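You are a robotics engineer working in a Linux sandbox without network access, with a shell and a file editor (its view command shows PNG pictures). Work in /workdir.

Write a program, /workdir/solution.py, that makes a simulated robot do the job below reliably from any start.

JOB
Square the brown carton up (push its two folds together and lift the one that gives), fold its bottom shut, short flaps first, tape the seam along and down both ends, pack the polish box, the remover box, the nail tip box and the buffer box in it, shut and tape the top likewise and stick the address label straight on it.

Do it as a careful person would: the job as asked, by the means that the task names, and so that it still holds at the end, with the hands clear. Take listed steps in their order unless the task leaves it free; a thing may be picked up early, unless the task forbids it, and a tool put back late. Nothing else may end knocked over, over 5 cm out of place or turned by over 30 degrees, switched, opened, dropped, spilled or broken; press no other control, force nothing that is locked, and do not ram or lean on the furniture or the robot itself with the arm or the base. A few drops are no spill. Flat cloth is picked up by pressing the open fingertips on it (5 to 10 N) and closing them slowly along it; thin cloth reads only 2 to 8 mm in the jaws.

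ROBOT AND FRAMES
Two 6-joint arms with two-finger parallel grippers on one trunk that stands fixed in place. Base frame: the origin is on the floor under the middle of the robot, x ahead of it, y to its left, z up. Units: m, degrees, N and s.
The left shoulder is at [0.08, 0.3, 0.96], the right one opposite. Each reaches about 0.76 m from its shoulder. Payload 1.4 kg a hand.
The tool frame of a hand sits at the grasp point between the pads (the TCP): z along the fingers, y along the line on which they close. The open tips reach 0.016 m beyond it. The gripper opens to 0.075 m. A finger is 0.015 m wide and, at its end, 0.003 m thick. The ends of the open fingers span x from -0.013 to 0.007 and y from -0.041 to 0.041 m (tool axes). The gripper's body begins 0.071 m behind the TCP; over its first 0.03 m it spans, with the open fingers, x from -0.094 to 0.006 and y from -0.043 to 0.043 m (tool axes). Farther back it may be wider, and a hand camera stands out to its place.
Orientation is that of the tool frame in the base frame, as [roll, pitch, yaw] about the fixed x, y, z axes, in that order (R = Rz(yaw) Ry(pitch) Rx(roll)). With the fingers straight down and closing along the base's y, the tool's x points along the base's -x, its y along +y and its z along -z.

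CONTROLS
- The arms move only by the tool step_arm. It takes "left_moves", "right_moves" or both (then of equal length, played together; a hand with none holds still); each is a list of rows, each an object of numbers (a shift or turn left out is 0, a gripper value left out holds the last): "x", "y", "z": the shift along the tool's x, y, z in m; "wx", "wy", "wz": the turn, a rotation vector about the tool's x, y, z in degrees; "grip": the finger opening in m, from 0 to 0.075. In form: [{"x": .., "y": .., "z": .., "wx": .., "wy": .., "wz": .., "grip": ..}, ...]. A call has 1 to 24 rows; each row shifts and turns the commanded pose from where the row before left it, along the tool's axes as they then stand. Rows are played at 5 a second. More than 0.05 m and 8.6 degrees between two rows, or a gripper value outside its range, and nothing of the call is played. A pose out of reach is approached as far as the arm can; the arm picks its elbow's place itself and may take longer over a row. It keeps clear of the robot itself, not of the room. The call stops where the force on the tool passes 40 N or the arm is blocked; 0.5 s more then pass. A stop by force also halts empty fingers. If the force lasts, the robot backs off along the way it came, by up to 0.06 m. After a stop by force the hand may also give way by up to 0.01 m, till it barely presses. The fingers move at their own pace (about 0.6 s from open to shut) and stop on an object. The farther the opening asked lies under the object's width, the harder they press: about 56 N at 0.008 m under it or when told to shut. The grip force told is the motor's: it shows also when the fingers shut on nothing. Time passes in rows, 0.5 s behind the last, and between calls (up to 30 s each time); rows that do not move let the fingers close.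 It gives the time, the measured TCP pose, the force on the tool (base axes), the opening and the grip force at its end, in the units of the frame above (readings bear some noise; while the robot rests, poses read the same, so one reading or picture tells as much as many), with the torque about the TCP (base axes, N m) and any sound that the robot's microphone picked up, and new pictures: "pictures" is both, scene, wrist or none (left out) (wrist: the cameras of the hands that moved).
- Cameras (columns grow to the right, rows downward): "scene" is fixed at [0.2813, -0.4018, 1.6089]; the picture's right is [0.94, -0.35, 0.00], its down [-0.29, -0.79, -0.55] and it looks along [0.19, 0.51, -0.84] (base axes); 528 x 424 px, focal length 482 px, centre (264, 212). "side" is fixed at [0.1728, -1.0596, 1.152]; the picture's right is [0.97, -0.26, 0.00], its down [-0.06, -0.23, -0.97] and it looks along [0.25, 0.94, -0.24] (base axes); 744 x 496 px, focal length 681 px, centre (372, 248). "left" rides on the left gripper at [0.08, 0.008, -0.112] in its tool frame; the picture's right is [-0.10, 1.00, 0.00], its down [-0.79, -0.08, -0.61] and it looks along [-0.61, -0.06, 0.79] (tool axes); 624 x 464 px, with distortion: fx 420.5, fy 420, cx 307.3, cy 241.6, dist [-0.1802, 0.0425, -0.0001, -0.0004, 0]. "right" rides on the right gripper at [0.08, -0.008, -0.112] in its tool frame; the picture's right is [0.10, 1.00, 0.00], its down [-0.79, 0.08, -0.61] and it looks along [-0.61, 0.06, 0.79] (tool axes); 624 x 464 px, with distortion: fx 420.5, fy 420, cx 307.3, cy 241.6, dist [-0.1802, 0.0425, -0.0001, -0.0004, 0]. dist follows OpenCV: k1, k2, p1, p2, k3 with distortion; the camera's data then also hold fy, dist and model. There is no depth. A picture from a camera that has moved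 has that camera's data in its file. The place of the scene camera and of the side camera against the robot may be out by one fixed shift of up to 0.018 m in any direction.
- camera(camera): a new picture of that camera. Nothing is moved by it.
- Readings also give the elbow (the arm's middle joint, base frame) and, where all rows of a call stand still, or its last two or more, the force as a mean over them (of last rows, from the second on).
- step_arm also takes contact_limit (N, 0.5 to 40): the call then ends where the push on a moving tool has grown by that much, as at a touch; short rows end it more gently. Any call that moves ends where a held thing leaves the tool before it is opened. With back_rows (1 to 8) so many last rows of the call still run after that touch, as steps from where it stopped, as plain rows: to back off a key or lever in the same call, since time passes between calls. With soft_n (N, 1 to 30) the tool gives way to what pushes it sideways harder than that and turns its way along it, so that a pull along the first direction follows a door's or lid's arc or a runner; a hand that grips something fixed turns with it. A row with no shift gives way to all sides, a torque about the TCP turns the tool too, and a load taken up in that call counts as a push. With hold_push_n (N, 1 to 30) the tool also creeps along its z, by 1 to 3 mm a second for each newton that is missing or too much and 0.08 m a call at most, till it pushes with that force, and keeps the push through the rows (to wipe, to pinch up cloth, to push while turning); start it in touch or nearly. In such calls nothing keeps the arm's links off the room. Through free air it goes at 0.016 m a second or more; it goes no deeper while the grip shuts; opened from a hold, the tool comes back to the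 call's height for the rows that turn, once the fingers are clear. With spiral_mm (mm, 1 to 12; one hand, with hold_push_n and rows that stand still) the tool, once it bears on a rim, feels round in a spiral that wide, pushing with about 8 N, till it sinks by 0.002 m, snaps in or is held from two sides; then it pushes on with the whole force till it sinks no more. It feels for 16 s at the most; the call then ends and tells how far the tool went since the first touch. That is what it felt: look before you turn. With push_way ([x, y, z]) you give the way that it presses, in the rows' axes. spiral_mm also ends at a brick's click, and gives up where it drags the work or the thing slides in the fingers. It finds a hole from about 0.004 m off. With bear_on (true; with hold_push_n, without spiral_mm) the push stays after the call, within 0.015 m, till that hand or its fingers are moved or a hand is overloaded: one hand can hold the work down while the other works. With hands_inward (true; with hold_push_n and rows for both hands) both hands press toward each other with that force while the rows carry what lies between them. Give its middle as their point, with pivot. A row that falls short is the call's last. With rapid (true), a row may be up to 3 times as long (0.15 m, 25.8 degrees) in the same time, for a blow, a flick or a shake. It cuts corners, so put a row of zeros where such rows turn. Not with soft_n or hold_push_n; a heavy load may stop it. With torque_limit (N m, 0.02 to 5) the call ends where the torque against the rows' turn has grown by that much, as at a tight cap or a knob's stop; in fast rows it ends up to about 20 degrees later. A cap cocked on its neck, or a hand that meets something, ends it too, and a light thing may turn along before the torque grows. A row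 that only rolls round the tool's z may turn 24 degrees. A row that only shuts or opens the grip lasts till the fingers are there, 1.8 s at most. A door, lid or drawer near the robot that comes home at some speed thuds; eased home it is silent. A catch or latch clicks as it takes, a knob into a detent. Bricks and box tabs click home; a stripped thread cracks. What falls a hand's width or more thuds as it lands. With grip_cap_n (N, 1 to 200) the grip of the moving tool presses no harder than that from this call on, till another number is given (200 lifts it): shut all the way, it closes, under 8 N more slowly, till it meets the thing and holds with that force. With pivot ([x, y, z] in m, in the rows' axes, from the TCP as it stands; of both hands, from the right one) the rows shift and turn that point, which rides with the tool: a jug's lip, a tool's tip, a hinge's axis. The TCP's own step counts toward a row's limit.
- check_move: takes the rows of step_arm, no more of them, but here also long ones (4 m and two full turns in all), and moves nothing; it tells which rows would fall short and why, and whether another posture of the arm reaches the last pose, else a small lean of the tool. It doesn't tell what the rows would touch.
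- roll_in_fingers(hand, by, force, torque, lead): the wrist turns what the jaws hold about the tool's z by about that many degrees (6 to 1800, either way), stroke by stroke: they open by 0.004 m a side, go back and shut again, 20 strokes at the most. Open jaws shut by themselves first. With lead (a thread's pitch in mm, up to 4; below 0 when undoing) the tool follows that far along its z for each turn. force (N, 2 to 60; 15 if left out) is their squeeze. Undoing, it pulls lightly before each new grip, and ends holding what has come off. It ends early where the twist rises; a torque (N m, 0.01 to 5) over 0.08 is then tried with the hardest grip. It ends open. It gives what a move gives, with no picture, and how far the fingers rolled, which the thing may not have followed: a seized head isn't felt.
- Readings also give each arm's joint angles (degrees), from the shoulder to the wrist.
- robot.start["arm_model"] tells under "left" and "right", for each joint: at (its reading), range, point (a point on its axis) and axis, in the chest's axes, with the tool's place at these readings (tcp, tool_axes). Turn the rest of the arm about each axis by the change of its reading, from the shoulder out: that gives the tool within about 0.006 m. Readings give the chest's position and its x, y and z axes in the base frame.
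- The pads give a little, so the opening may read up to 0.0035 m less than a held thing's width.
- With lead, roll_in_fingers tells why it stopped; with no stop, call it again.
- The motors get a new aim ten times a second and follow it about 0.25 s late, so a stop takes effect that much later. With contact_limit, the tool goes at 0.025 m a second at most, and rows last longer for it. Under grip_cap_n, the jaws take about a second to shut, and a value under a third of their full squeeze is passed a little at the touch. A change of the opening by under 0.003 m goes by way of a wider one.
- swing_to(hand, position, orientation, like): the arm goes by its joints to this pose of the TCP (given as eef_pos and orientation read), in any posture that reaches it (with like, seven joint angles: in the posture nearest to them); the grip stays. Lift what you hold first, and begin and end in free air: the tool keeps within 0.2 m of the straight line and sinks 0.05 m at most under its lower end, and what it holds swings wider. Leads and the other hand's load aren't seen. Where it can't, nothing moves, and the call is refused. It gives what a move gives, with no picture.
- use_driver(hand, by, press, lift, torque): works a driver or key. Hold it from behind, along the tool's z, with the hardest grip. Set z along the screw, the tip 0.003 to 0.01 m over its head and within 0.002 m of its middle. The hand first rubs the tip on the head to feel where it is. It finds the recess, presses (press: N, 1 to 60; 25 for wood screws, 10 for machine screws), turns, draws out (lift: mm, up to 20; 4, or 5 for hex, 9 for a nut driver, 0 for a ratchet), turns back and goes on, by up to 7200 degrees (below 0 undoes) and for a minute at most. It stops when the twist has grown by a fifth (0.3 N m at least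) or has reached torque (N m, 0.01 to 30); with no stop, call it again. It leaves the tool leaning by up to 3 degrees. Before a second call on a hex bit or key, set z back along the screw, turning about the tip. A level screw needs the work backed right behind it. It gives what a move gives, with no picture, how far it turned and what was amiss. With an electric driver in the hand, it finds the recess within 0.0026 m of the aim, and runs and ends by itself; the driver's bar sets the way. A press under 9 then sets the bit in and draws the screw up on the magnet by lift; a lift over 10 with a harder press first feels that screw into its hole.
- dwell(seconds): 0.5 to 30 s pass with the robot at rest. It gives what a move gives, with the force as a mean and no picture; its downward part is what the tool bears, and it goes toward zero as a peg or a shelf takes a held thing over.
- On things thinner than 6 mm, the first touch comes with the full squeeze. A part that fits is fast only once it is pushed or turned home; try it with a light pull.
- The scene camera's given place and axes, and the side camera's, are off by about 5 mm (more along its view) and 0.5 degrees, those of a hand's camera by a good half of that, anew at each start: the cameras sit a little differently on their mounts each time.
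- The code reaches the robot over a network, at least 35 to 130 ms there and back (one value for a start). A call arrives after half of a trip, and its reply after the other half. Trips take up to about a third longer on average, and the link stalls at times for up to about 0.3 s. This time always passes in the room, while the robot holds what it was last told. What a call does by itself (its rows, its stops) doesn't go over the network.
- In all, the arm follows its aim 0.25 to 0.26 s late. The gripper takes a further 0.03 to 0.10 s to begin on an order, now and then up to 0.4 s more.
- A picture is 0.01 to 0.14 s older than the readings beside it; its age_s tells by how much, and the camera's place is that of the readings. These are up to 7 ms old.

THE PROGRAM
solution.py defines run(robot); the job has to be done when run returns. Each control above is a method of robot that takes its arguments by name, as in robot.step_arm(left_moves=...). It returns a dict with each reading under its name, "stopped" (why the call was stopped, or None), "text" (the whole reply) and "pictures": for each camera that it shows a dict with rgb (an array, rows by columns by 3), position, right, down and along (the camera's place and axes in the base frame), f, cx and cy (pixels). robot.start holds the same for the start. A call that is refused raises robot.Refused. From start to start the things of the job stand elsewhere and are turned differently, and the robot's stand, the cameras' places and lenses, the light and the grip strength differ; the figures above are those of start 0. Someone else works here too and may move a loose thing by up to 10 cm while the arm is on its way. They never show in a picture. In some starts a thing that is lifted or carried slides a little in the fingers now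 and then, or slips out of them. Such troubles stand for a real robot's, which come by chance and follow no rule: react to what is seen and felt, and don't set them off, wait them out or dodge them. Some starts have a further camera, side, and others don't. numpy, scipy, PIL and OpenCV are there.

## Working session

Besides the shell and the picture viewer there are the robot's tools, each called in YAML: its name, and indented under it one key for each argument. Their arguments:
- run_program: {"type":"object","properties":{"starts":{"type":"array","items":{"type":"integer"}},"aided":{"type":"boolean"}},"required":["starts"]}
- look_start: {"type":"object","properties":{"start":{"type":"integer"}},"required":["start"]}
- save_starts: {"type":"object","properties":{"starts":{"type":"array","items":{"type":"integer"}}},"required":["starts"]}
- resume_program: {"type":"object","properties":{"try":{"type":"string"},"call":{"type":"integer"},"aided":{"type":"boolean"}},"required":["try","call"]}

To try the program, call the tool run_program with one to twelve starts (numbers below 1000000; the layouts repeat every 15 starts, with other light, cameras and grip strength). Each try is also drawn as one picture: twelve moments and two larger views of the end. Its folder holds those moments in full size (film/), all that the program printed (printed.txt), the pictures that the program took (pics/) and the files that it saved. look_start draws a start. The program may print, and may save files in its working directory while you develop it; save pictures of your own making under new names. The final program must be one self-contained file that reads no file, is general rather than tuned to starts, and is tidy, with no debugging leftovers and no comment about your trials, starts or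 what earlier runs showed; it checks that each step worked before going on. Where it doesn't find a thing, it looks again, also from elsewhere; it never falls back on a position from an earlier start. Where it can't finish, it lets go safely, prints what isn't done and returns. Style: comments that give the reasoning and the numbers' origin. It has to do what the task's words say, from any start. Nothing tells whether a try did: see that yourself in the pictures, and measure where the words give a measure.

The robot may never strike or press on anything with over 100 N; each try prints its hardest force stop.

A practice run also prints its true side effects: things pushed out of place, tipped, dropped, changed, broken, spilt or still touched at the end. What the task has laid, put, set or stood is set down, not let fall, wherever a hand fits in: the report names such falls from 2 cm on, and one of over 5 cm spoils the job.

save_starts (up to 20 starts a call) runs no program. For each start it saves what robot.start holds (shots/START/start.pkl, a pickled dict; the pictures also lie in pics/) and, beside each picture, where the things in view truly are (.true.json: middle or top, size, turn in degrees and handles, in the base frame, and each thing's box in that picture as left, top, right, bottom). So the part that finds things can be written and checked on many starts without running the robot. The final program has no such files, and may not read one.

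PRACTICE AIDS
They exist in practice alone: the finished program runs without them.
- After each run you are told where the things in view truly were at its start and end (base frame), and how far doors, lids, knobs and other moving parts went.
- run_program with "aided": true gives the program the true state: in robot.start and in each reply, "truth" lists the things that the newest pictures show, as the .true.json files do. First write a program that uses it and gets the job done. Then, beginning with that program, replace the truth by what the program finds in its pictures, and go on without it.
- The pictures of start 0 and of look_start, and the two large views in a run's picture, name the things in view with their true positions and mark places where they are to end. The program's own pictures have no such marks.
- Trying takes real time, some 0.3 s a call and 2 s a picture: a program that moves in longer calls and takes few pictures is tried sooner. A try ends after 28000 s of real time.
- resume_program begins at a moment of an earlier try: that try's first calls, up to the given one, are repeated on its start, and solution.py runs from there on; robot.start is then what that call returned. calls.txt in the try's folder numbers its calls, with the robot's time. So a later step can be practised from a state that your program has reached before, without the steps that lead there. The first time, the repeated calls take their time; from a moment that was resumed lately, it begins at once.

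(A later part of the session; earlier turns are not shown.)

```bash
cd /workdir && cat src/f_close.py
```

```text
    # ----- shutting the flaps

    def pinch(self, *hands):
        """Shut the fingers on card, which reads 2 to 4 mm in them."""
        self.arms.shut(*hands)
        if not all(0.0012 < self.arms.opening(hand) < 0.008 for hand in hands):
            raise Trouble("a flap is not between the fingers")

    def carry_by_short_flaps(self, spot):
        """Pinch both short flaps, which holds the carton square, and set it at a spot."""
        goal = self.carton.at(spot).with_flaps(self.carton.upper[NEAR], 0, self.carton.upper[FAR], 0)

        def plan():
            dips = self.choose(lambda first, last: [by_short_flaps(self.carton, first), by_short_flaps(self.carton, first, 0.06),
                                                    by_short_flaps(goal, last)], (58, 35, 75), (58, 42, 70), opening=0.05)
            return by_short_flaps(self.carton, dips[0], 0.06), *dips

        first, dip = self.approach(plan, both(0.05))
        self.arms.move(by_short_flaps(self.carton, first))
        self.pinch(*SIDE)
        self.arms.move(by_short_flaps(self.carton, first, 0.006), by_short_flaps(goal, dip, 0.006), by_short_flaps(goal, dip), rest=2)
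        self.carton = goal
        return dip

    def shutting_spot(self):
        """Where the wrists can best turn to the long flaps and the gun still reaches the left wall."""
        blocks, (x, y, yaw) = self.blocks(), self.work_spot()

        def cost(x, y, yaw, *dips):
            carton = self.carton.at(level(x, y, yaw))
            groups = [[by_long_flap(carton, hand, angle, dip, back) for angle, back in ((0, 0), (0, 0.02), (74, 0))]
                      for hand, dip in zip(SIDE, dips)]
            if min(carton.lower) < 60:  # it is turned over from there
                groups.append([clamping(carton.with_flaps(*[90] * 4), carton.spot, 0, (-50, 38, 38, 0), out=0.02)])
            total = sum(self.strain(stances, blocks) for stances in groups + [[by_short_flaps(carton, 55)]])
            self.bear_gun(gun_hold(3 - HANG))
            total += self.strain([rolling(carton, self.hold, *end, off=0.008) for end in zip(STRETCHES[0], (12, 20))], blocks)
            del self.arms.load["right"]
            return total + self.crowding(carton)

        return level(*search(cost, (x, x - 0.07, x + 0.05), (min(y, -0.05), y - 0.12, y + 0.04),
                             (yaw - 7, yaw - 22, yaw + 8), (18, -5, 30), (8, -12, 30))[:3])

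    def fold_short_flaps(self):
        """Both hands fold them in; then the right one spans their gap and holds both."""
        arms, dip = self.arms, 58

        def folding(hand, angle, radius, opening, lean, dip, force=0.0):
            """The hand's outer finger bears on the flap at a radius from its crease."""
            s = SIDE[hand]
            flap, corner = self.carton.flap(LEFT if s > 0 else RIGHT, angle), APEX + s * opening / 2 * Y
            T = tip_pose(apply(flap, (CARD, 0.008 * s, radius)), self.carton.rim[:3, :3] @ leaning(s * lean, dip), corner)
            return {hand: pushing(hand, T, -force * flap[:3, 0], corner)}

        def both_at(angles, force=0.0):
            return {hand: folding(hand, a, 0.05, 0.04, np.clip(a / 2, 0, 25), dip, force)[hand] for hand, a in zip(SIDE, angles)}

        start = self.carton.upper[[LEFT, RIGHT]] - 12
        if start.max() < 15:
            dip, start = self.carry_by_short_flaps(self.shutting_spot()), vec(0, 0)
            arms.move(both_at(start), grip=both(0.04), rest=2)
        else:  # they were folded before
            self.travel({hand: shifted(T, 0.05 * UP) for hand, T in both_at(start).items()}, both(0.04))
            arms.move(both_at(start))
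        # A crease of this length takes about 0.2 N m.
        arms.move(*[both_at(angles, 4) for angles in np.linspace(start, (97, 97), 11)], speed=0.05, rest=2)
        self.carton = self.carton.with_flaps(self.carton.upper[NEAR], 95, self.carton.upper[FAR], 95)
        self.expect(both_at((97, 97)), 0.018, "a short flap did not fold")
        arms.move(folding("left", 100, 0.034, 0.0, 35, dip, 3), grip={"left": 0.0}, rest=1)
        arms.move(folding("right", 97, 0.066, 0.075, 20, 54), grip={"right": 0.075}, rest=1)
        arms.move(folding("right", 97, 0.0675, 0.075, 0, 54), rest=2)

    def expect(self, stance, within, otherwise):
        if any(distance(T, self.arms.at(hand)) > within for hand, T in stance.items()):
            raise Trouble(otherwise)

    def fold_long_flaps(self):
        """The left hand leans the far flap over the short ones, the right hand the near one; then each is laid flat.

        They are pinched to be bent, as a push would shove the light carton. The left hand ends astride the seam.
        """
        arms, sides, openings = self.arms, LONG_FLAP, {"left": 0.052, "right": 0.0}

        def pinching(*how):
            return by_long_flap(self.carton, *how)

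        def pressing(hand, angle, heading, dip, force=0.0, off=0.0):
            """The left hand is open and presses with its far finger, so that the other comes onto the near flap."""
            flap = self.carton.flap(sides[hand], angle)
            T = tip_pose(apply(flap, (CARD + 0.001 + off, 0.055, 0.056)),
                         self.carton.rim[:3, :3] @ hand_axes(heading, dip), APEX + openings[hand] / 2 * Y)
            return {hand: pushing(hand, T, -force * flap[:3, 0], APEX)}

        def note(hand, angle):
            self.carton = self.carton.with_flaps(*np.where(np.arange(4) == sides[hand], angle, self.carton.upper))

        def bend(hand, angle):
            start = self.carton.upper[sides[hand]]
            arms.move(*[pinching(hand, a, dips[hand]) for a in np.linspace(start, angle, 6)], rest=2)
            note(hand, angle)

        def take_hold(hand):
            start, others = self.carton.upper[sides[hand]], {each: arms.at(each) for each in SIDE}
            dips[hand], = self.choose(lambda dip: [others | pinching(hand, a, dip) for a in (start, 50)]
                                      + [pinching(hand, 74, dip), pinching(hand, start, dip, 0.02)], (10, -12, 30), opening=0.04)
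            self.travel(pinching(hand, start, dips[hand], 0.04), {hand: 0.045})
            arms.move(pinching(hand, start, dips[hand]))
            self.pinch(hand)

        def lay_flat(hand):
            bend(hand, 74)
            arms.move(pinching(hand, 74, dips[hand]), rest=12)  # the crease takes a few seconds to set
            bend(hand, 42)  # where it then rests by itself
            arms.move(grip={hand: 0.025}, rest=2)
            arms.move(pinching(hand, 42, dips[hand], 0.05), speed=0.1)
            heading, others = -90 * SIDE[hand], {each: arms.at(each) for each in SIDE}
            how = self.choose(lambda *how: [others | pressing(hand, a, *how) for a in (42, 90)],
                              (heading, heading - 20, heading + 15), (45, 30, 65))
            self.travel(pressing(hand, 42, *how, off=0.025), {hand: openings[hand]})
            arms.move(*[pressing(hand, a, *how, min(a / 6 - 6, 6.5)) for a in range(42, 91, 8)], pressing(hand, 90, *how, 16), speed=0.05, rest=2)
            note(hand, 90)
            self.expect(pressing(hand, 90, *how), 0.025, "a long flap did not fold")
            if apply(inv(self.carton.rim) @ arms.at(hand), APEX)[2] > 0.014:
                raise Trouble("a long flap does not lie flat")

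        dips = {}
        take_hold("left")
        bend("left", 52)
        take_hold("right")
        bend("left", 72)  # only now are the short flaps so low that the near one can't wedge on their edges
        bend("right", 52)
        bend("left", 54)  # these fingers reach beyond their flap, into the near one's way
        lay_flat("right")
        lay_flat("left")
        arms.move({"right": shifted(arms.at("right"), 0.05 * UP)})

    def shut_flaps(self):
        for _ in range(4):
            try:
                self.fold_short_flaps()
                return self.fold_long_flaps()
            except Trouble:
                self.back_off()
            self.see_flaps()
        raise Trouble("the flaps do not fold shut")

    def see_flaps(self):
        """Flaps that were let go spring back to about 0.6 of their bend."""
        self.carton = self.carton.with_flaps(*(0.6 * self.carton.upper))
        self.see_carton(flaps=30)
```

```bash
cd /workdir && cat src/d_bench.py
```

```text
# ---------------------------------------------------------------------------------------------
# The bench: where everything is, and how the hands get about among it.
# ---------------------------------------------------------------------------------------------

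def lack(value, wanted):
    """The cost of a margin that is less than wanted."""
    return 3 * max(0.0, 1 - value / wanted) ** 2


def leaning(lean, dip):
    """Tool axes with the fingers' flat sides facing left and right, the wrist leant to the left."""
    return turn(X, -lean) @ hand_axes(0, dip)


def both(value):
    return dict.fromkeys(SIDE, value)


def wall_on_top(carton, views):
    """Whether the carton's top shows the pale colour of card in full light, not the rich one of its shaded inside."""
    corners = np.vstack(carton.parts())
    middle = vec(*(corners.min(axis=0) + corners.max(axis=0))[:2] / 2, corners[:, 2].max())
    grid = middle + [[(x, y, 0) for x in np.linspace(-0.05, 0.05, 15)] for y in np.linspace(-0.06, 0.06, 15)]
    seen = np.concatenate([view.sample(view.saturation, grid)[view.sample(view.clear, grid) > 0.9] for view in views])
    return np.sum(np.abs(seen - 0.42) < 0.12) > 0.68 * len(seen)


class Bench:
    def __init__(self, robot):
        self.arms = Arms(robot)
        self.eyes = Eyes(robot, self.arms)
        self.things = {"stand": STAND}  # cuboids to keep clear of, by name
        self.places = {}  # poses of the gun, the label and the boxes
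        self.taken_from = {}  # by hand: its pose when it took the box or the label that it holds
        self.hold = None  # the right hand's pose in the gun's frame
        self.carton = None
        self.edge = None  # x of the table's front edge

    # ----- planning

    def blocks(self, *but):
        return Blocks([part for name, parts in self.things.items() if name not in but for part in parts])

    def shape(self, hand, q, opening):
        """Balls round the fingers with what they hold, and round the rest of the arm."""
        T = chain(hand, q)[0]
        *fingers, body = hand_parts(T, opening)
        if hand in self.arms.load:
            fingers.append(apply(T, self.arms.load[hand][0]))
        return balls_of(np.vstack(fingers)), np.vstack([balls_of(body), arm_balls(hand, q)])

    def strain(self, stances, blocks, carton=None, opening=0.0):
        """How near the worst stance comes to joint limits and collisions; fingers may touch the carton."""
        costs = []
        for stance in stances:
            cost, shapes = 0.0, []
            for hand, T in stance.items():
                q = joints_for(hand, T)
                fingers, arm = self.shape(hand, np.clip(q, LOWEST, HIGHEST), opening)
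                shapes.append(np.vstack([fingers, arm]))
                # A wrist at its stop only tilts the hand a little, so it is allowed more.
                cost += sum(lack(room, 14) for room in np.minimum(q - LOWEST, HIGHEST - q) + (0, 0, 6, 4, 7, 4))
                cost += lack(blocks.gap(fingers), 0.01) + lack(blocks.gap(arm), 0.02)
                cost += lack((arm[:, 2] - arm[:, 3]).min() - TABLE, 0.02)
                cost += lack(carton.gap(arm), 0.012) if carton else 0.0
            costs.append(cost + (lack(apart(*shapes), 0.04) if len(shapes) == 2 else 0.0))
        return max(costs)

    def choose(self, stances, *ranges, opening=0.0):
        """The parameters, within ranges of (preferred, low, high), that make stances(...) easiest."""
        blocks, carton = self.blocks(), Blocks(self.carton.parts())
        how = search(lambda *how: self.strain(stances(*how), blocks, carton, opening), *ranges)
        if self.strain(stances(*how), blocks, carton, opening) > 30:
            raise Trouble("the hands can't get at the work")
        return how

    def crowding(self, carton, overhang=0.03):
        """How near the carton comes to other things, and what it stands on to the table's edge."""
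        overhang = 0.03 + FLAP if carton.lying else overhang * (min(carton.lower) > 60)  # none on open flaps
        corners = np.array(carton.parts())
        points = np.vstack([corners + share * (corners[:, np.arange(8) ^ 2] - corners) for share in (0, 0.33)])
        points = points.reshape(-1, 3)
        return (lack(self.blocks().gap(balls_of(points)), 0.018)
                + lack(points[:, 0].min() + overhang - self.edge, 0.035))

    def travel(self, goal, grip=None):
        """Take hands through free air; after a stop, once more by a new route and slowly."""
        try:
            self.follow(self.route_to(goal), grip or {}, 0.24)
        except Slip:
            raise
        except Trouble:
            self.follow(self.route_to(goal), grip or {}, 0.08)
        self.arms.settle(goal)

    def follow(self, stances, grip, speed):
        """The fingers open or shut halfway, where they are farthest from everything."""
        half = len(stances) // 2 * any(abs(self.arms.opening(hand) - opening) > 0.002 for hand, opening in grip.items())
        self.arms.move(*stances[:half], speed=speed)
        self.arms.move(*stances[half:], speed=speed, rest=2, grip=grip)

    def route_to(self, goal):
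        """Stances along the shortest clear one of some routes, each of them straight in the joints."""
        arms = self.arms
        blocks = Blocks(sum(self.things.values(), [cuboid(0.15, 2, -2, 2, 0, TABLE)])
                        + (self.carton.parts() if self.carton else []))

        def joints(hand, T, lift):
            return posture(hand, shifted(T, lift * UP))

        def route(rise, drop, by_park=False):
            stops = [[joints(hand, arms.at(hand), 0), joints(hand, arms.at(hand), rise), *[PARKED] * by_park,
                      joints(hand, T, drop), joints(hand, T, 0)] for hand, T in goal.items()]
            stops = np.array(stops).transpose(1, 0, 2)
            return np.vstack([stops[:1]] + [np.linspace(a, b, math.ceil(np.abs(b - a).max() / 6) + 1)[1:]
                                            for a, b in zip(stops, stops[1:])])

        def risk(way):
            gaps = []
            for angles in way:
                q = {hand: arms.joints(hand) for hand in SIDE} | dict(zip(goal, angles))
                shapes = {hand: np.vstack(self.shape(hand, q[hand], arms.opening(hand))) for hand in SIDE}
                gaps.append([blocks.gap(shapes[hand]) for hand in goal] + [apart(*shapes.values())])
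            gaps, steps = np.array(gaps), 0.004 * np.arange(len(way))[:, None]
            # Near its ends a route can be no clearer than they are.
            wanted = np.minimum(0.035, np.minimum(gaps[0] + steps, gaps[-1] + steps[::-1]))
            return np.maximum(wanted - gaps - 0.004, 0).max() + 0.0003 * len(way)

        lifts = (0.0, 0.06, 0.14, 0.24)
        way = min([route(rise, drop) for rise in lifts for drop in lifts] + [route(0.1, 0.1, True)], key=risk)
        return [{hand: chain(hand, q)[0] for hand, q in zip(goal, angles)} for angles in way[1:]]

    def park(self, *hands):
        self.travel({hand: chain(hand, PARKED)[0] for hand in hands})

    def back_off(self):
        """After a mishap: empty hands let go of the card and draw back; a loaded one rises."""
        arms = self.arms
        arms.move({hand: arms.at(hand) for hand in SIDE}, rest=3,
                  grip={hand: min(arms.opening(hand) + 0.012, 0.075) for hand in SIDE
                        if hand not in arms.load and arms.opening(hand) > 0.0012})
        drawn = {hand: arms.at(hand) @ pose(-0.055 * UP * (hand not in arms.load)) for hand in SIDE}
        arms.move(drawn, {hand: shifted(T, 0.03 * UP) for hand, T in drawn.items()})

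    def look_at(self, target, headings, dip=82, away=0.36, gaze=30, opening=0.075):
        """Aim the cameras of the hands named in headings at a point, and take their views.

        gaze is the line of sight's angle to the fingers; beyond 32 degrees they are in its way.
        """
        blocks, stance = self.blocks(), {hand: self.arms.at(hand) for hand in SIDE if hand not in headings}
        carton = Blocks(self.carton.parts())
        for hand, wish in headings.items():
            aside = 0.03 * SIDE[hand] * Y * (len(headings) - 1)  # two hands each keep to their side

            def aimed(heading, pitch, roll, far):
                axes = hand_axes(heading, pitch, roll)
                return {hand: tip_pose(target + aside - far * axes @ (-sin(gaze), 0, cos(gaze)), axes, EYE)}

            def cost(*how):
                sight = balls_of(np.linspace(apply(aimed(*how)[hand], EYE), target, 6)[1:4], 0.03)
                return self.strain([stance | aimed(*how)], blocks, carton, 0.075) + lack(blocks.gap(sight), 0.05)

            stance |= aimed(*search(cost, (wish, wish - 40, wish + 40), (dip, dip - 40, dip + 30), (0, -30, 30),
                                    (away, away - 0.06, away + 0.1)))
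        self.travel({hand: stance[hand] for hand in headings}, dict.fromkeys(headings, opening))
        return self.eyes.views(*headings)

    # ----- finding things

    def find_flat_carton(self):
        """Roughly, anywhere on the table: by the fixed cameras, else by the hands' from two places."""
        for swing in (None, 25, 50):
            if swing:
                self.travel({hand: chain(hand, PARKED + vec(swing, 0, 0, 0, 0, 0))[0] for hand in SIDE})
            views = self.eyes.views(*(SIDE if swing else self.eyes.fixed))
            spot = locate(views, "card", (HEIGHT + 2 * FLAP, LENGTH + WIDTH), (0.4, 0, TABLE), 0.4,
                          range(-60, 61, 4))
            if spot is not None:
                self.carton = Carton(*spot[:2, 3], yaw_of(spot), 2, lying=True)
                return self.fit_carton(views)
        raise Trouble("the flat carton was not found")

    def find_wall(self, views):
        """The wall at the table's left end, by the line of shadow along its foot."""
        ys, depth = np.arange(0.4, 0.62, 0.004), 0.0
        grid = [[(x, y, TABLE) for x in np.arange(0.25, 0.85, 0.005)] for y in ys]
        for view in views:
            plain = view.clear * (view.value > 0.3) * (view.saturation < 0.2)
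            bright = np.where(view.sample(plain, grid) > 0.99, view.sample(view.value, grid), np.nan)
            depth += np.nansum(np.clip(bright[:-8] + bright[8:] - 2 * bright[4:-4], -0.1, 0.1), axis=1)
        self.things["wall"] = [cuboid(-1, 2, ys[4 + depth.argmax()], 2, 0, 2)]

    def fit_carton(self, views, corner=0, flaps=0, shift=0.03):
        """Bring self.carton up to date; the arguments tell how unsure its shape is. Gives the match."""
        old = self.carton
        legs = 5 * (not old.lying and min(old.lower) < 60)  # it sways when it stands on open flaps
        fit = Fit(views, "card", lambda values: Carton(*values, lying=old.lying).parts(), old.values,
                  [shift, shift, 300 * shift, corner, *np.broadcast_to(flaps, 4), legs, 0, legs, 0])
        if fit.match > 0.6:
            self.carton = Carton(*fit.values, lying=old.lying)
        return fit.match

    def carton_views(self):
        yaw = yaw_of(self.carton.spot)
        middle = np.vstack(self.carton.parts()).mean(axis=0)
        views = self.look_at(middle, {hand: yaw - 55 * s for hand, s in SIDE.items() if hand not in self.arms.load}, away=0.4)
        return views + self.eyes.views("scene")

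    def see_carton(self, views=None, or_else=(), **unsure):
        """Fit the carton in the given views or in new ones; if it isn't where it was, seek it.

        or_else lists other states that it may be in.
        """
        if views and self.fit_carton(views, **unsure) > 0.8:
            return
        states = [self.carton, *or_else]
        for attempt in range(4):
            views, found = self.carton_views(), []
            for state in states:
                size = np.ptp(apply(inv(state.spot), np.vstack(state.parts())), axis=0)[:2]
                spot = locate(views, "card", size, state.frame[:3, 3], 0.3,
                              yaw_of(state.spot) + np.arange(-45, 46, 5)) if attempt == 1 else None
                self.carton = state if spot is None else state.at(spot)
                found.append((self.fit_carton(views, **unsure), self.carton))
            # Lying and standing, it has nearly the same outline.
            match, self.carton = max(found, key=lambda fit: fit[0] + 0.3 * (fit[1].lying == wall_on_top(fit[1], views)))
            if match > 0.8 - 0.03 * attempt and attempt != 1:
                return
            if attempt:
                states = [state.at(self.carton.spot) for state in states]
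        raise Trouble("the carton does not look as it should")

    def sighting(self, view, spread):
        """The flat carton's pose in a camera's frame, and the Fit that gave it."""
        spot, parts = self.carton.spot, self.carton.at(level(0, 0, 0)).parts()
        view.clear *= cv2.erode(np.uint8(view.value > 0.42), np.ones((5, 5)))  # its dark cut edges can't be told from shade

        def placed(x):
            return spot @ pose(x[:3], spin(x[3:]))

        fit = Fit([view], "card", lambda x: [apply(placed(x), part - TABLE * UP) for part in parts], np.zeros(6), spread)
        return inv(view.T) @ placed(fit.values), fit

    def calibrate(self):
        """Find the joints' offsets and the cameras' mounts that make all views of the flat carton agree."""
        arms, eyes, shots, tips = self.arms, self.eyes, [], {}
        middle = self.carton.spot[:3, 3]
        for hand, s in SIDE.items():
            views = []
            for heading, dip in ((70, 100), (45, 62), (0, 105), (-10, 58), (-50, 68), (-70, 100)):
                views += self.look_at(middle, {hand: bearing(hand, middle) + s * heading}, dip, opening=0.0)
                shots.append((hand, arms.joints(hand), views[-1]))
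            tips[hand] = fingertip_in(views, apply(arms.at(hand), APEX))
            self.park(hand)
        # How far the joints (degrees) and a camera's mount (m, degrees) are commonly off.
        usual = vec(0.4, 0.4, 0.5, 2.5, 1.6, 2.6, 0.003, 0.003, 0.003, 0.3, 0.3, 0.3)

        def corrected(x):
            return {hand: (error[:6], eyes.mount[hand] @ pose(error[6:9], spin(error[9:])))
                    for hand, error in zip(SIDE, x[3:].reshape(2, -1) * usual)}

        def camera(hand, q, better):
            offset, mount = better[hand]
            return shifted(chain(hand, q + offset)[0] @ mount, misplacement(hand, offset))

        def misfit(x, sights):
            spot, better, terms = level(*x[:3]), corrected(x), []
            for hand, q, seen, weight in sights:
                found = camera(hand, q, better) @ seen
                terms.append(weight @ [*apply(inv(spot), found[:3, 3]), *twist(spot, found)])
            for hand, (_, mount) in better.items():  # the fingertip is seen to within 0.003 radians
                apex = apply(inv(mount), APEX)
                terms.append((apex[:2] / apex[2] - tips[hand]) / 0.003)
            return np.concatenate([x[3:]] + [term / (1 + term @ term / 12) ** 0.35 for term in terms])  # strays count less

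        x = vec(*self.carton.values[:3], *np.zeros(2 * len(usual)))
        for _ in range(2):  # a sighting leans toward its guess, so they are all made again from better ones
            sights = []
            for hand, q, view in shots:
                view.T = camera(hand, q, corrected(x))
                seen, fit = self.sighting(view, [0.04] * 3 + [6] * 3)
                if fit.match > 0.75:  # beside the fit's own error, play in the joints: 1 mm, 0.2 degrees
                    noise = 0.3 * fit.covariance + np.diag([0.001] * 3 + [0.2] * 3) ** 2
                    sights.append((hand, q, seen, np.linalg.cholesky(np.linalg.inv(noise)).T))
            x = least_squares(misfit, x, x_scale="jac", args=(sights,)).x
            self.carton = self.carton.at(level(*x[:3]))
        return self.carton.spot, corrected(x)

    def survey(self):
        """Calibrate on the flat carton, again if it was moved meanwhile, and find everything else."""
        self.arms.move(grip=both(0.0), rest=1)
        self.park(*SIDE)
        self.find_wall(self.eyes.views("scene"))
        self.find_flat_carton()
        for _ in range(3):
            before = self.carton.spot
            spot, better = self.calibrate()
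            self.find_flat_carton()
            if distance(before, self.carton.spot) < 0.005:
                break
        self.carton = self.carton.at(spot)
        for hand, (offset, mount) in better.items():
            self.arms.correct(hand, offset)
            self.eyes.mount[hand] = mount
        views = self.eyes.views(*self.eyes.fixed)
        for camera, view in zip(self.eyes.fixed, views):
            seen, fit = self.sighting(view, [0.015] * 3 + [0.5, 0.5, 1])
            if fit.match > 0.6:
                view.T = self.eyes.mount[camera] = spot @ inv(seen)
        # The boxes are for the left hand and the gun for the right: seek each on that side.
        self.find_board(views, spot[:3, 3] + 0.37 * Y)
        self.find_gun(spot[:3, 3] + (-0.05, -0.3, 0), 0.3)
        # The gun's board lies 0.03 from the table's edge; the leaflet stands 0.38 or more behind
        # that edge, 0.27 high and leaning back.
        self.edge = self.things["gun board"][0][:, 0].mean() - 0.2
        foot = pose((self.edge + 0.385, spot[1, 3], TABLE), turn(Y, 15))
        self.things["leaflet"] = [apply(foot, cuboid(0, 0.1, -0.28, 0.22, -0.05, 0.28))]

    def seek(self, hand, colour, parts, near, reach, views=(), match=0.6):
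        """The level pose of a thing whose first part is a cuboid round its origin, at the height of near.

        It is sought in the given views, then in that hand's from one place after another.
        """
        size = np.ptp(parts[0], axis=0)[:2]
        for heading, aside in ((None, 0), (0, 0), (-45, 0), (45, 0), (20, 0.15), (-20, -0.15), (10, 0)):
            if heading is not None:
                views = self.look_at(near + aside * Y, {hand: bearing(hand, near) + heading}, 100, 0.4, 22)
            spot = locate(views, colour, size, near, reach, range(-90, 90, 5)) if views else None
            if spot is not None:
                spot, quality = max((self.refine(views, colour, parts, spot @ level(0, 0, end, 0))
                                     for end in (0, 180)[:len(parts)]), key=lambda found: found[1])
                if quality > match:
                    return spot
                near = spot[:3, 3]
        raise Trouble(f"nothing {colour} of the right size was found")

    @staticmethod
    def refine(views, colour, parts, spot):
        """The level pose near spot at which the parts best cover a colour, and how well all of them show."""
        def placed(x):
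            return level(*x, spot[2, 3])

        fit = Fit(views, colour, lambda x: [apply(placed(x), part) for part in parts],
                  [*spot[:2, 3], yaw_of(spot)], (0.02, 0.02, 15))
        spot = placed(fit.values)
        seen = min(max(view.sample(view.clear, apply(spot, part)[None]).mean() for view in views) for part in parts)
        return spot, fit.match * min(1.0, 0.1 + 1.5 * seen)

    def find_board(self, views, near):
        """The green board, and on it the four boxes and the label's feeder."""
        board, views = self.seek("left", "green", [GREEN_BOARD], near, 0.3, views[:1], 0), []
        for heading in (-35, 35):
            views += self.look_at(board[:3, 3], {"left": heading}, 105, 0.44, 26)
            board = self.seek("left", "green", [GREEN_BOARD], board[:3, 3], 0.15, views, 0)
        self.find_wall(views + self.eyes.views("scene"))
        for name in BOXES:
            self.find_box(name, board[:3, 3], 0.3, views)
        if np.median([apply(inv(board), self.places[name][:3, 3])[0] for name in BOXES]) > 0:
            board = board @ level(0, 0, 180, 0)  # the feeder is on the half without the boxes
        self.things["green board"] = [apply(board, GREEN_BOARD)]
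        self.find_label(board @ pose(LABEL_ON_BOARD), views)

    def find_box(self, name, near, reach, views=(), hand="left"):
        colour, (_, _, height) = BOXES[name]
        board = Blocks(self.things.get("green board", [cuboid(-2, 2, -2, 2, 0, 1)]))
        floor = BOARD if board.gap(balls_of([(*near[:2], TABLE)])) < 0 else TABLE
        self.places[name] = self.seek(hand, colour, [box_shape(name)], vec(*near[:2], floor + height / 2), reach, views)
        self.things[name] = [apply(self.places[name], box_shape(name))]

    def find_label(self, spot, views):
        """Seek the label round a pose, which stands if it isn't seen; tells whether it was."""
        for view in views:  # only the board and the dark feeder set it off; the table is white too
            view.clear *= view.patch(view.colour("green")[0] + (view.value < 0.25))
        rough = locate(views, "white", np.ptp(LABEL, axis=0)[:2], spot[:3, 3], 0.12, yaw_of(spot) + np.arange(-40, 41, 5))
        found, match = self.refine(views, "white", [LABEL], spot if rough is None else rough)
        self.places["label"] = found if match > 0.6 else spot
        self.things["feeder"] = [apply(self.places["label"], FEEDER)]
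        return match > 0.6

    def find_gun(self, near, reach, views=()):
        """By its red parts: the handle and the hub of the roll."""
        gun = self.places["gun"] = self.seek("right", "red", [HANDLE, HUB], vec(*near[:2], BOARD + GUN_HALF), reach, views)
        self.things.setdefault("gun board", [apply(gun, GUN_BOARD)])
        self.things["gun"] = [apply(gun, part) for part in (
            HANDLE, cuboid(0.09, 0.194, -0.023, 0.081, -GUN_HALF, GUN_HALF),
            cuboid(0.19, 0.25, -0.045, 0.03, -GUN_HALF, GUN_HALF))]
```

```bash
cd /workdir && cat src/e_square.py
```

```text
# ---------------------------------------------------------------------------------------------
# The job.
# ---------------------------------------------------------------------------------------------

# The tape's line from left to right: the left wall, the two halves of the seam and the right wall.
# Each stretch is rolled toward the carton's edge, where it does no harm if the roller slips over.
STRETCHES = ((END + 0.05, END + 0.005), (-0.005, END - 0.002), (-0.003, 0.003 - END), (-END - 0.054, -END - 0.007))
# The gun's (preferred, least, most) tilt at their ends: beyond these it touches the carton or the left hand.
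TILTS = (((8, -10, 14), (14, -10, 20)), ((30, 10, 55), (35, 10, 55)),
         ((45, 38, 60), (45, 38, 60)), ((56, 48, 70), (56, 48, 70)))
OFF_TAPE, ON_TAPE = -0.06, -0.018  # where, across the seam, the left hand holds the carton down
LONG_FLAP = {"left": FAR, "right": NEAR}  # which hand folds which


def lying(wall, angle):
    """The lying carton whose lowest wall has its middle at that pose."""
    return Carton(*apply(wall, (0, -WIDTH / 2 * cos(angle), 0))[:2], yaw_of(wall), angle, lying=True)


def on_folds(wall, angle, how, force=0.0, out=0.0, up=(0.0, 0.0)):
    """Shut fingers with one corner of their tips on the lying carton's folds, between its two layers.

    how is their place along the folds, then both hands' outward leans, then their dips.
    """
    along, leans, dips = how[0], how[1:3], how[3:]
    places = (vec(along, LENGTH / 2 + CARD * sin(angle) + out, CARD),
              vec(along, -LENGTH / 2 - WIDTH * cos(angle) - out, CARD + WIDTH * sin(angle)))
    ways = (vec(0, -max(cos(angle), 0.4), 0), vec(0, max(cos(angle), 0.4), -sin(angle)))
    stance = {}
    for i, (hand, s) in enumerate(SIDE.items()):
        axes = leaning(s * leans[i], dips[i]) @ turn(UP, -8 * s)
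        T = wall @ tip_pose(places[i] + up[i] * UP, axes, APEX - 0.002 * s * Y)
        stance[hand] = pushing(hand, T, force * wall[:3, :3] @ ways[i])
    return stance


def spread_for(carton):
    """The fingers' opening to clamp it with: wide to keep it square, until its shut bottom does that."""
    return 0.075 if carton.values[4:].max() < 60 else 0.03


def clamping(carton, spot, angle, how, force=0.0, out=0.0, up=0.0):
    """Both open hands with their tips on the end walls of a carton that is tipped by an angle over a spot.

    how is the hands' first roll about the line between them, their dips, and how high they hold the lying
    carton as a share of what its walls allow: held high, it keeps their cameras above the things beside it.
    """
    roll, *dips, high = how
    before, after = (state.frame[2, 3] - TABLE for state in (carton, carton.tipped()))
    middle = spot @ pose((before * cos(angle) + after * sin(angle) + up) * UP, turn(Y, angle))
    half = spread_for(carton) / 2
    across, along = high * (WIDTH / 2 * sin(carton.corner) - 0.018 + half * sin(roll)), 0.036 - half * cos(roll)
    above = vec(-along, 0, across) if carton.lying else vec(-across, 0, along)
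    stance = {}
    for (hand, s), dip in zip(SIDE.items(), dips):
        T = middle @ tip_pose(above + s * (END + out) * Y, turn(Y, how[0]) @ hand_axes(-90 * s, dip), HEEL)
        stance[hand] = pushing(hand, T, -s * force * spot[:3, 1], HEEL)
    return stance


def by_short_flaps(carton, dip, up=0.0):
    """Both hands with a short flap between their fingers."""
    return {hand: carton.flap(side) @ tip_pose((CARD / 2, 0, 0.045 + up), hand_axes(-90 * SIDE[hand], dip))
            for hand, side in zip(SIDE, (LEFT, RIGHT))}


def by_long_flap(carton, hand, angle, dip, back=0.0):
    """A hand with the end of its long flap between the fingers, which lie in the flap's plane."""
    T = carton.flap(LONG_FLAP[hand], angle) @ tip_pose((CARD / 2, 0.081, 0.039), hand_axes(-90, dip))
    return {hand: T @ pose(-back * UP)}


def rolling(carton, hold, along, tilt, force=0.0, off=0.0, aside=0.0, ahead=0.0):
    """The right hand with the gun's roller on the tape's line, its handle tilted to the right.

    along counts from the middle of the seam to the left, and on down the end walls.
    """
    rim, s = carton.rim, math.copysign(1, along)
    outward = turn(X, -s * 90 * ramp(abs(along), END - 0.001, END + 0.001)) @ UP
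    place = vec(aside, s * min(abs(along), END), CARD - max(0.0, abs(along) - END)) + ahead * np.cross(outward, X)
    axes = np.column_stack([(0, sin(tilt), -cos(tilt)), (0, cos(tilt), sin(tilt)), X])
    T = rim @ tip_pose(place + (ROLLER_RADIUS + off) * outward, axes, ROLLER) @ hold
    return {"right": pushing("right", T, -force * rim[:3, :3] @ outward, apply(inv(hold), ROLLER))}


def gun_hold(angle):
    """The hand's pose in the gun's frame, with the fingers at an angle to its handle."""
    return pose(GRASP, hand_axes(0, angle))


def label_hold(heading, dip, roll):
    """The hand's pose in the label's frame, with one finger above its free end and one below."""
    return tip_pose((-0.029 - 0.007 * abs(sin(heading)), -0.012 * sin(heading), 0), hand_axes(heading, dip, roll))


def drawing_off(label, hand, heading, roll, dip):
    """A hand before the label on its feeder, at it, and with it drawn off."""
    return [{hand: label @ pose(shift) @ label_hold(heading, dip, roll)}
            for shift in (-0.03 * turn(UP, heading) @ X - 0.01 * X, (0, 0, 0), (-0.04, 0, 0.03))]


def offering(carton, hand, heading, roll, yaw, off=0.0):
    """The label's place on the carton, at a yaw to it, and the hand with the label's far edge down on it.

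    The place is so near an edge that the thick part of the lower finger stays beside the carton.
    """
    x, y, _ = (BROAD - 0.014, END - 0.019, 0) - np.abs(turn(UP, yaw) @ LABEL[0])
    place = carton.rim @ level(math.copysign(x, -0.85 - cos(yaw + heading)), -y * sin(yaw + heading), yaw, CARD)
    tilt = turn(turn(UP, heading) @ Y, 7 + 4 * abs(sin(heading)))
    held = pose((0, 0, off - (LABEL @ tilt.T)[:, 2].min()), tilt)
    return place, {hand: place @ held @ label_hold(heading, 0, roll)}


def dabbing(hand, place, x, y, heading, dip, force=0.0, off=0.0):
    """A hand's fingers on a point of the label that lies at a place; the heading counts toward the other arm."""
    T = tip_pose(apply(place, (x, y, off)), hand_axes(-SIDE[hand] * heading, dip), APEX)
    return {hand: pushing(hand, T, -force * UP, APEX)}


def pin_point(heading):
    """Where to pin down a label that the other hand holds with that heading: beyond its middle."""
    return 0.028 * cos(heading) + 0.004, 0.016 * sin(heading)


def on_ends(spot, how, force=0.0, out=0.0, up=0.0):
    """Shut fingers on the middles of the shut carton's end walls; how is both hands' leans, then their dips."""
    return {hand: pushing(hand, spot @ tip_pose((0, s * (END + 0.003 + out), 0.06 + up), leaning(s * lean, dip), APEX),
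                          -s * force * spot[:3, 1], APEX) for (hand, s), lean, dip in zip(SIDE.items(), how[:2], how[2:])}


def box_hold(name, behind, dip):
    """A hand's pose in a box's frame, with the fingertips 0.015 down its sides."""
    return tip_pose((-behind, 0, BOXES[name][1][2] / 2 - 0.015), hand_axes(0, dip))


def way_in(carton, name):
    """A box's poses from over the flaps down to its place.

    The gripper only fits into the carton crosswise, off the ends, and so near the near wall that its
    camera stays outside. So the boxes make two stacks, the two tall ones below.
    """
    heights, index = [size[2] for _, size in BOXES.values()], list(BOXES).index(name)
    z = 2 * CARD + 0.001 + heights[index] / 2 + (heights[3 - index] if index > 1 else 0)
    y = 0.037 if index in (0, 3) else -0.037
    over = CARD + HEIGHT + FLAP + heights[index] / 2
    return [carton.spot @ pose(place, turn(Y, tilt)) for place, tilt in (
        ((0, y, over + 0.022), -12), ((0, y, over - 0.01), -6), ((-0.014, y, over - 0.045), 0), ((-0.014, y, z), 0))]


class Job(Bench):

    def approach(self, plan, grip=None):
        """Travel to the stance that plan() gives first; plan anew if the carton was moved meanwhile."""
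        for _ in range(4):
            stance, *chosen = plan()
            self.travel(stance, grip)
            before = self.carton
            match = self.fit_carton(self.eyes.views("scene", *(hand for hand in stance if hand not in self.arms.load)))
            close, self.carton = self.carton, before  # it was seen better from farther off
            if match > 0.7 and distance(before.spot, close.spot) < 0.007:
                return chosen
            self.see_carton()
            for hand in SIDE.keys() - stance.keys():
                self.park(hand)
            if distance(before.spot, self.carton.spot) < 0.004:
                self.travel(stance)
                return chosen
        raise Trouble("the carton does not keep still")

    # ----- squaring up

    def square_up(self):
        """Push the folds together while the right one, which gives, is lifted; then set the creases."""
        arms = self.arms
        for attempt, higher in enumerate((0, 0.001, -0.001, 0.002, 0, 0.003, -0.002)):
            try:
                for _ in range(3):
                    if not self.make_room():
                        break
                self.open_folds(higher, min(6 + 1.5 * attempt, 9))
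            except Trouble:
                arms.move({hand: shifted(arms.at(hand), 0.005 * s * Y + 0.05 * UP) for hand, s in SIDE.items()})
            self.see_carton(corner=30)
            if self.carton.corner > 55:
                return
        raise Trouble("the carton does not stay open")

    def lowest_wall(self):
        corner = self.carton.corner if self.carton.corner > 5 else 2.0  # flat, its layers gape by 2 degrees
        return self.carton.spot @ pose((0, WIDTH / 2 * cos(corner), 0)), corner

    def opened_spot(self):
        """Where to slide the carton as it rises: there it can be bent on, and then be turned over."""
        blocks, (x, y, yaw) = self.blocks(), self.work_spot()

        def cost(*place):
            wall = level(*place)
            return self.crowding(lying(wall, 135)) + self.crowding(lying(wall, 70)) + self.strain(
                [on_folds(wall, 95, (0, 14, 14, 70, 70)), clamping(lying(wall, 90), wall, 0, (-50, 36, 36, 1))], blocks)

        return level(*search(cost, (x + 0.02, x - 0.08, x + 0.08), (y - 0.05, y - 0.18, y + 0.03), (yaw, yaw - 15, yaw + 15)))

    def plan_opening(self, freedom):
        """Where within so many m to begin opening the carton, where to end, how to hold it, and the cost."""
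        (start, _), blocks, end = self.lowest_wall(), self.blocks(), self.opened_spot()
        crowded = self.crowding(lying(start, 2))

        def cost(x, y, yaw, *how):
            wall = start @ level(x, y, yaw, 0)
            stances = [on_folds(wall, 2, how, out=0.008), on_folds(end, 95, how)]
            return (self.strain(stances, blocks) + lack(min(apply(T, APEX)[0] for T in stances[0].values()) - self.edge, 0.03)
                    + max(0.0, self.crowding(lying(wall, 2)) - crowded))

        best = search(cost, *[(0, -k * freedom, k * freedom) for k in (1, 0.5, 200)],
                      (0, -0.03, 0.03), (14, 11, 15), (14, 11, 15), (84, 58, 88), (84, 58, 88))
        return start @ level(*best[:3], 0), end, best[3:], cost(*best)

    def make_room(self):
        """Where things are in the way of opening it, slide the flat carton aside between upright fingers.

        Tells whether it did.
        """
        goal, _, _, cost = self.plan_opening(0.1)
        if self.carton.corner > 5 or self.plan_opening(0.0)[-1] < cost + 0.5:
            return False

        def plan():
            start, blocks = self.lowest_wall()[0], self.blocks("gun board", "green board")
            how = search(lambda *how: self.strain([on_folds(wall, 2, how, out=0.007) for wall in (start, goal)], blocks),
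                         (0, -0.035, 0.035), (0, -14, 5), (0, -14, 5), (84, 55, 88), (84, 55, 88))
            return on_folds(start, 2, how, out=0.008, up=(0.09, 0.09)), start, how

        start, how = self.approach(plan, both(0.0))
        low = (-0.002, -0.005)
        self.arms.move(on_folds(start, 2, how, out=0.008, up=(0.015, 0.01)), speed=0.1)
        self.arms.move(on_folds(start, 2, how, out=0.008, up=low), on_folds(start, 2, how, 4, up=low),
                       on_folds(goal, 2, how, 4, up=low), on_folds(goal, 2, how, out=0.006),
                       on_folds(goal, 2, how, out=0.006, up=(0.03, 0.03)), speed=0.04)
        self.carton = lying(goal, 2)
        self.see_carton()
        return True

    def open_folds(self, higher, effort):
        """The flat walls have a lever of only 3 mm, and only if both pushes act between the two layers.

        So the fingers' heights are measured from where they feel the table.
        """
        arms = self.arms

        def plan():
            wall, end, how, _ = self.plan_opening(0.0)
            return on_folds(wall, self.lowest_wall()[1], how, out=0.008, up=(0.09, 0.09)), wall, end, how

        wall, end, how = self.approach(plan, both(0.0))
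        corner, up = self.lowest_wall()[1], vec(0, 0)
        arms.move(on_folds(wall, corner, how, out=0.008, up=(0.015, 0.01)), speed=0.1, rest=1)
        arms.settle(on_folds(wall, corner, how, out=0.008, up=(0.015, 0.01)))
        if corner == 2:
            on_table = 0.0007 - vec(CARD, CARD + WIDTH * sin(2))
            arms.move(on_folds(wall, 2, how, out=0.008, up=on_table - 0.005), speed=0.03, rest=1)
            expected = on_folds(wall, 2, how, out=0.008, up=on_table)
            felt = [(apply(arms.at(hand), APEX) - apply(expected[hand], APEX))[2] for hand in SIDE]
            up = np.clip(felt - (BOARD - TABLE) * (np.array(felt) > 0.003), -0.004, 0.003) + (0, higher)  # or a board

        def too_wide(angle):
            """By how much the fingers are farther apart than the folds would be at that angle."""
            return (np.linalg.norm(apply(arms.at("left"), APEX) - apply(arms.at("right"), APEX))
                    - math.sqrt(LENGTH ** 2 + WIDTH ** 2 + 2 * LENGTH * WIDTH * cos(max(angle, corner))))

        def rise(*angles):
            """effort is the force that bends the creases with the walls upright; it grows as the lever shrinks."""
            arms.move(*[on_folds(wall, a, how, min(effort / sin(a), 16 + 2 * effort), up=up + (0.008 * ramp(a, 50, 70), 0))
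                        for a in np.maximum(angles, corner)], rest=2)
            return too_wide(angles[-1])

        arms.move(*[on_folds(wall, corner, how, out=out, up=up) for out in (0.008, -0.004)],
                  on_folds(wall, corner, how, 7, up=up), speed=0.03, rest=1)
        if too_wide(2) < -0.02 or rise(2, 3, 4, 5, 6, 7, 8) < -0.05:
            raise Trouble("a finger slid over its fold")
        if abs(rise(9, 10, 11, 12, 13.5, 15, 17, 20, 23, 26, 30, 35, 40)) > 0.012:
            arms.move(on_folds(wall, 6, how, 3, up=up))
            raise Trouble("the fold did not give")
        rise(50, 60, 70)
        wall = shifted(wall, min(0.0, end[1, 3] - wall[1, 3]) * Y)  # first away from the green board's edge
        rise(70)
        wall = end
        effort += np.clip(rise(70, 80, 90) / 0.006 + 0.7, 0, 5)  # the two arms give 0.006 m per N
        rise(97)

        # The creases spring back by some 50 degrees, so they are bent on to their stop at 135.
        # The right finger bears down meanwhile, for the table to hold the carton by friction.
        def over(angle, down, lift=0.0):
            T = on_folds(wall, angle, how, up=up + lift)["right"]
            return {"right": pushing("right", T, wall[:3, :3] @ (0, down / 4, -down))}

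        arms.move(over(100, 1.4 * effort), {"left": on_folds(wall, 90, how, out=0.015, up=(0.05, 0))["left"]})
        self.carton = lying(wall, 97)
        self.park("left")
        arms.move(*[over(a, 1.1 * effort) for a in range(107, 136, 7)], over(136, 10), rest=12)
        arms.move(*[over(a, 1) for a in range(135, 89, -9)], over(90, 0, 0.05))
        self.carton = lying(wall, 84)

    # ----- turning over

    def turn_over(self, **unsure):
        """Turn the carton a quarter turn away from the robot, and see that it did turn."""
        for attempt in range(5):
            old = self.carton
            try:
                self.tip_over(9 + 2 * attempt)
            except Trouble:
                self.back_off()
            here = old.at(self.carton.spot)
            self.carton = here.tipped()
            self.see_carton(or_else=[here], **unsure)
            if self.carton.lying != old.lying:
                return
        raise Trouble("the carton does not turn over")

    def plan_tipping(self, carton):
        """Where to set the carton down after a quarter turn, and how to hold it."""
        blocks, new, (x, y, yaw) = self.blocks(), carton.tipped(), self.work_spot()

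        def cost(x, y, yaw, *how):
            spot = level(x, y, yaw)
            later = self.strain([clamping(new, spot, 0, (-45, 35, 35, 0.8))], blocks) if new.lying else 0.0  # it is turned again
            return later + self.crowding(new.at(spot), 0.07) + self.strain(
                [clamping(carton, blend(carton.spot, spot, angle / 90), angle, how, out=out)
                 for angle, out in ((0, 0.025), (0, 0), (50, 0), (90, 0), (90, 0.02))], blocks, None, spread_for(carton))

        best = search(cost, (x + 0.02 * new.lying, x - 0.12, x + 0.08), (y, y - 0.15, y + 0.05), (yaw, yaw - 20, yaw + 20),
                      (-45, -75, -25), (32, 15, 38), (32, 15, 38), (0.5, -1, 1))
        return level(*best[:3]), best[3:]

    def tip_over(self, squeeze):
        """Lift the carton between all four fingertips, which keeps it square, roll it over and set it down."""
        def plan():
            spot, how = self.plan_tipping(self.carton)
            wide = 0.012 + 0.07 * abs(cos(self.carton.corner))
            return clamping(self.carton, self.carton.spot, 0, how, out=wide + 0.015, up=0.02), spot, how, wide

        spot, how, wide = self.approach(plan, both(spread_for(self.carton)))
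        arms, old = self.arms, self.carton
        arms.move(*[clamping(old, old.spot, 0, how, *each) for each in ((0, wide), (0, 0), (squeeze, 0))], speed=0.04, rest=3)
        if abs(np.linalg.norm(apply(arms.at("left"), HEEL) - apply(arms.at("right"), HEEL)) - 2 * END + 0.005) > 0.013:
            raise Trouble("the carton is not between the fingers")
        self.carton = old.tipped().at(spot)
        arms.move(*[clamping(old, blend(old.spot, spot, a / 90), a, how, squeeze, up=0.015) for a in range(0, 91, 5)], speed=0.1)
        arms.move(clamping(old, spot, 90, how, squeeze), speed=0.03, rest=2)
        arms.move(*[clamping(old, spot, 90, how, out=out) for out in (0, 0.02)], speed=0.04)

    def work_spot(self):
        """Where both hands reach the carton best: near the robot's middle, facing between the arms."""
        x, y = search(lambda x, y: self.crowding(Carton(x, y + 0.03, -10, 90)),
                      (max(self.edge + 0.14, 0.36), self.edge + 0.13, self.edge + 0.26), (0.0, -0.3, 0.0))
        return x, y, sum(atan(y - shoulder[1], x - shoulder[0]) for shoulder in SHOULDER.values()) / 2

    def stand_bottom_up(self):
        self.turn_over(corner=15, flaps=5)

    def stand_upright(self):
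        self.turn_over(flaps=5)
        self.turn_over(flaps=8)
```

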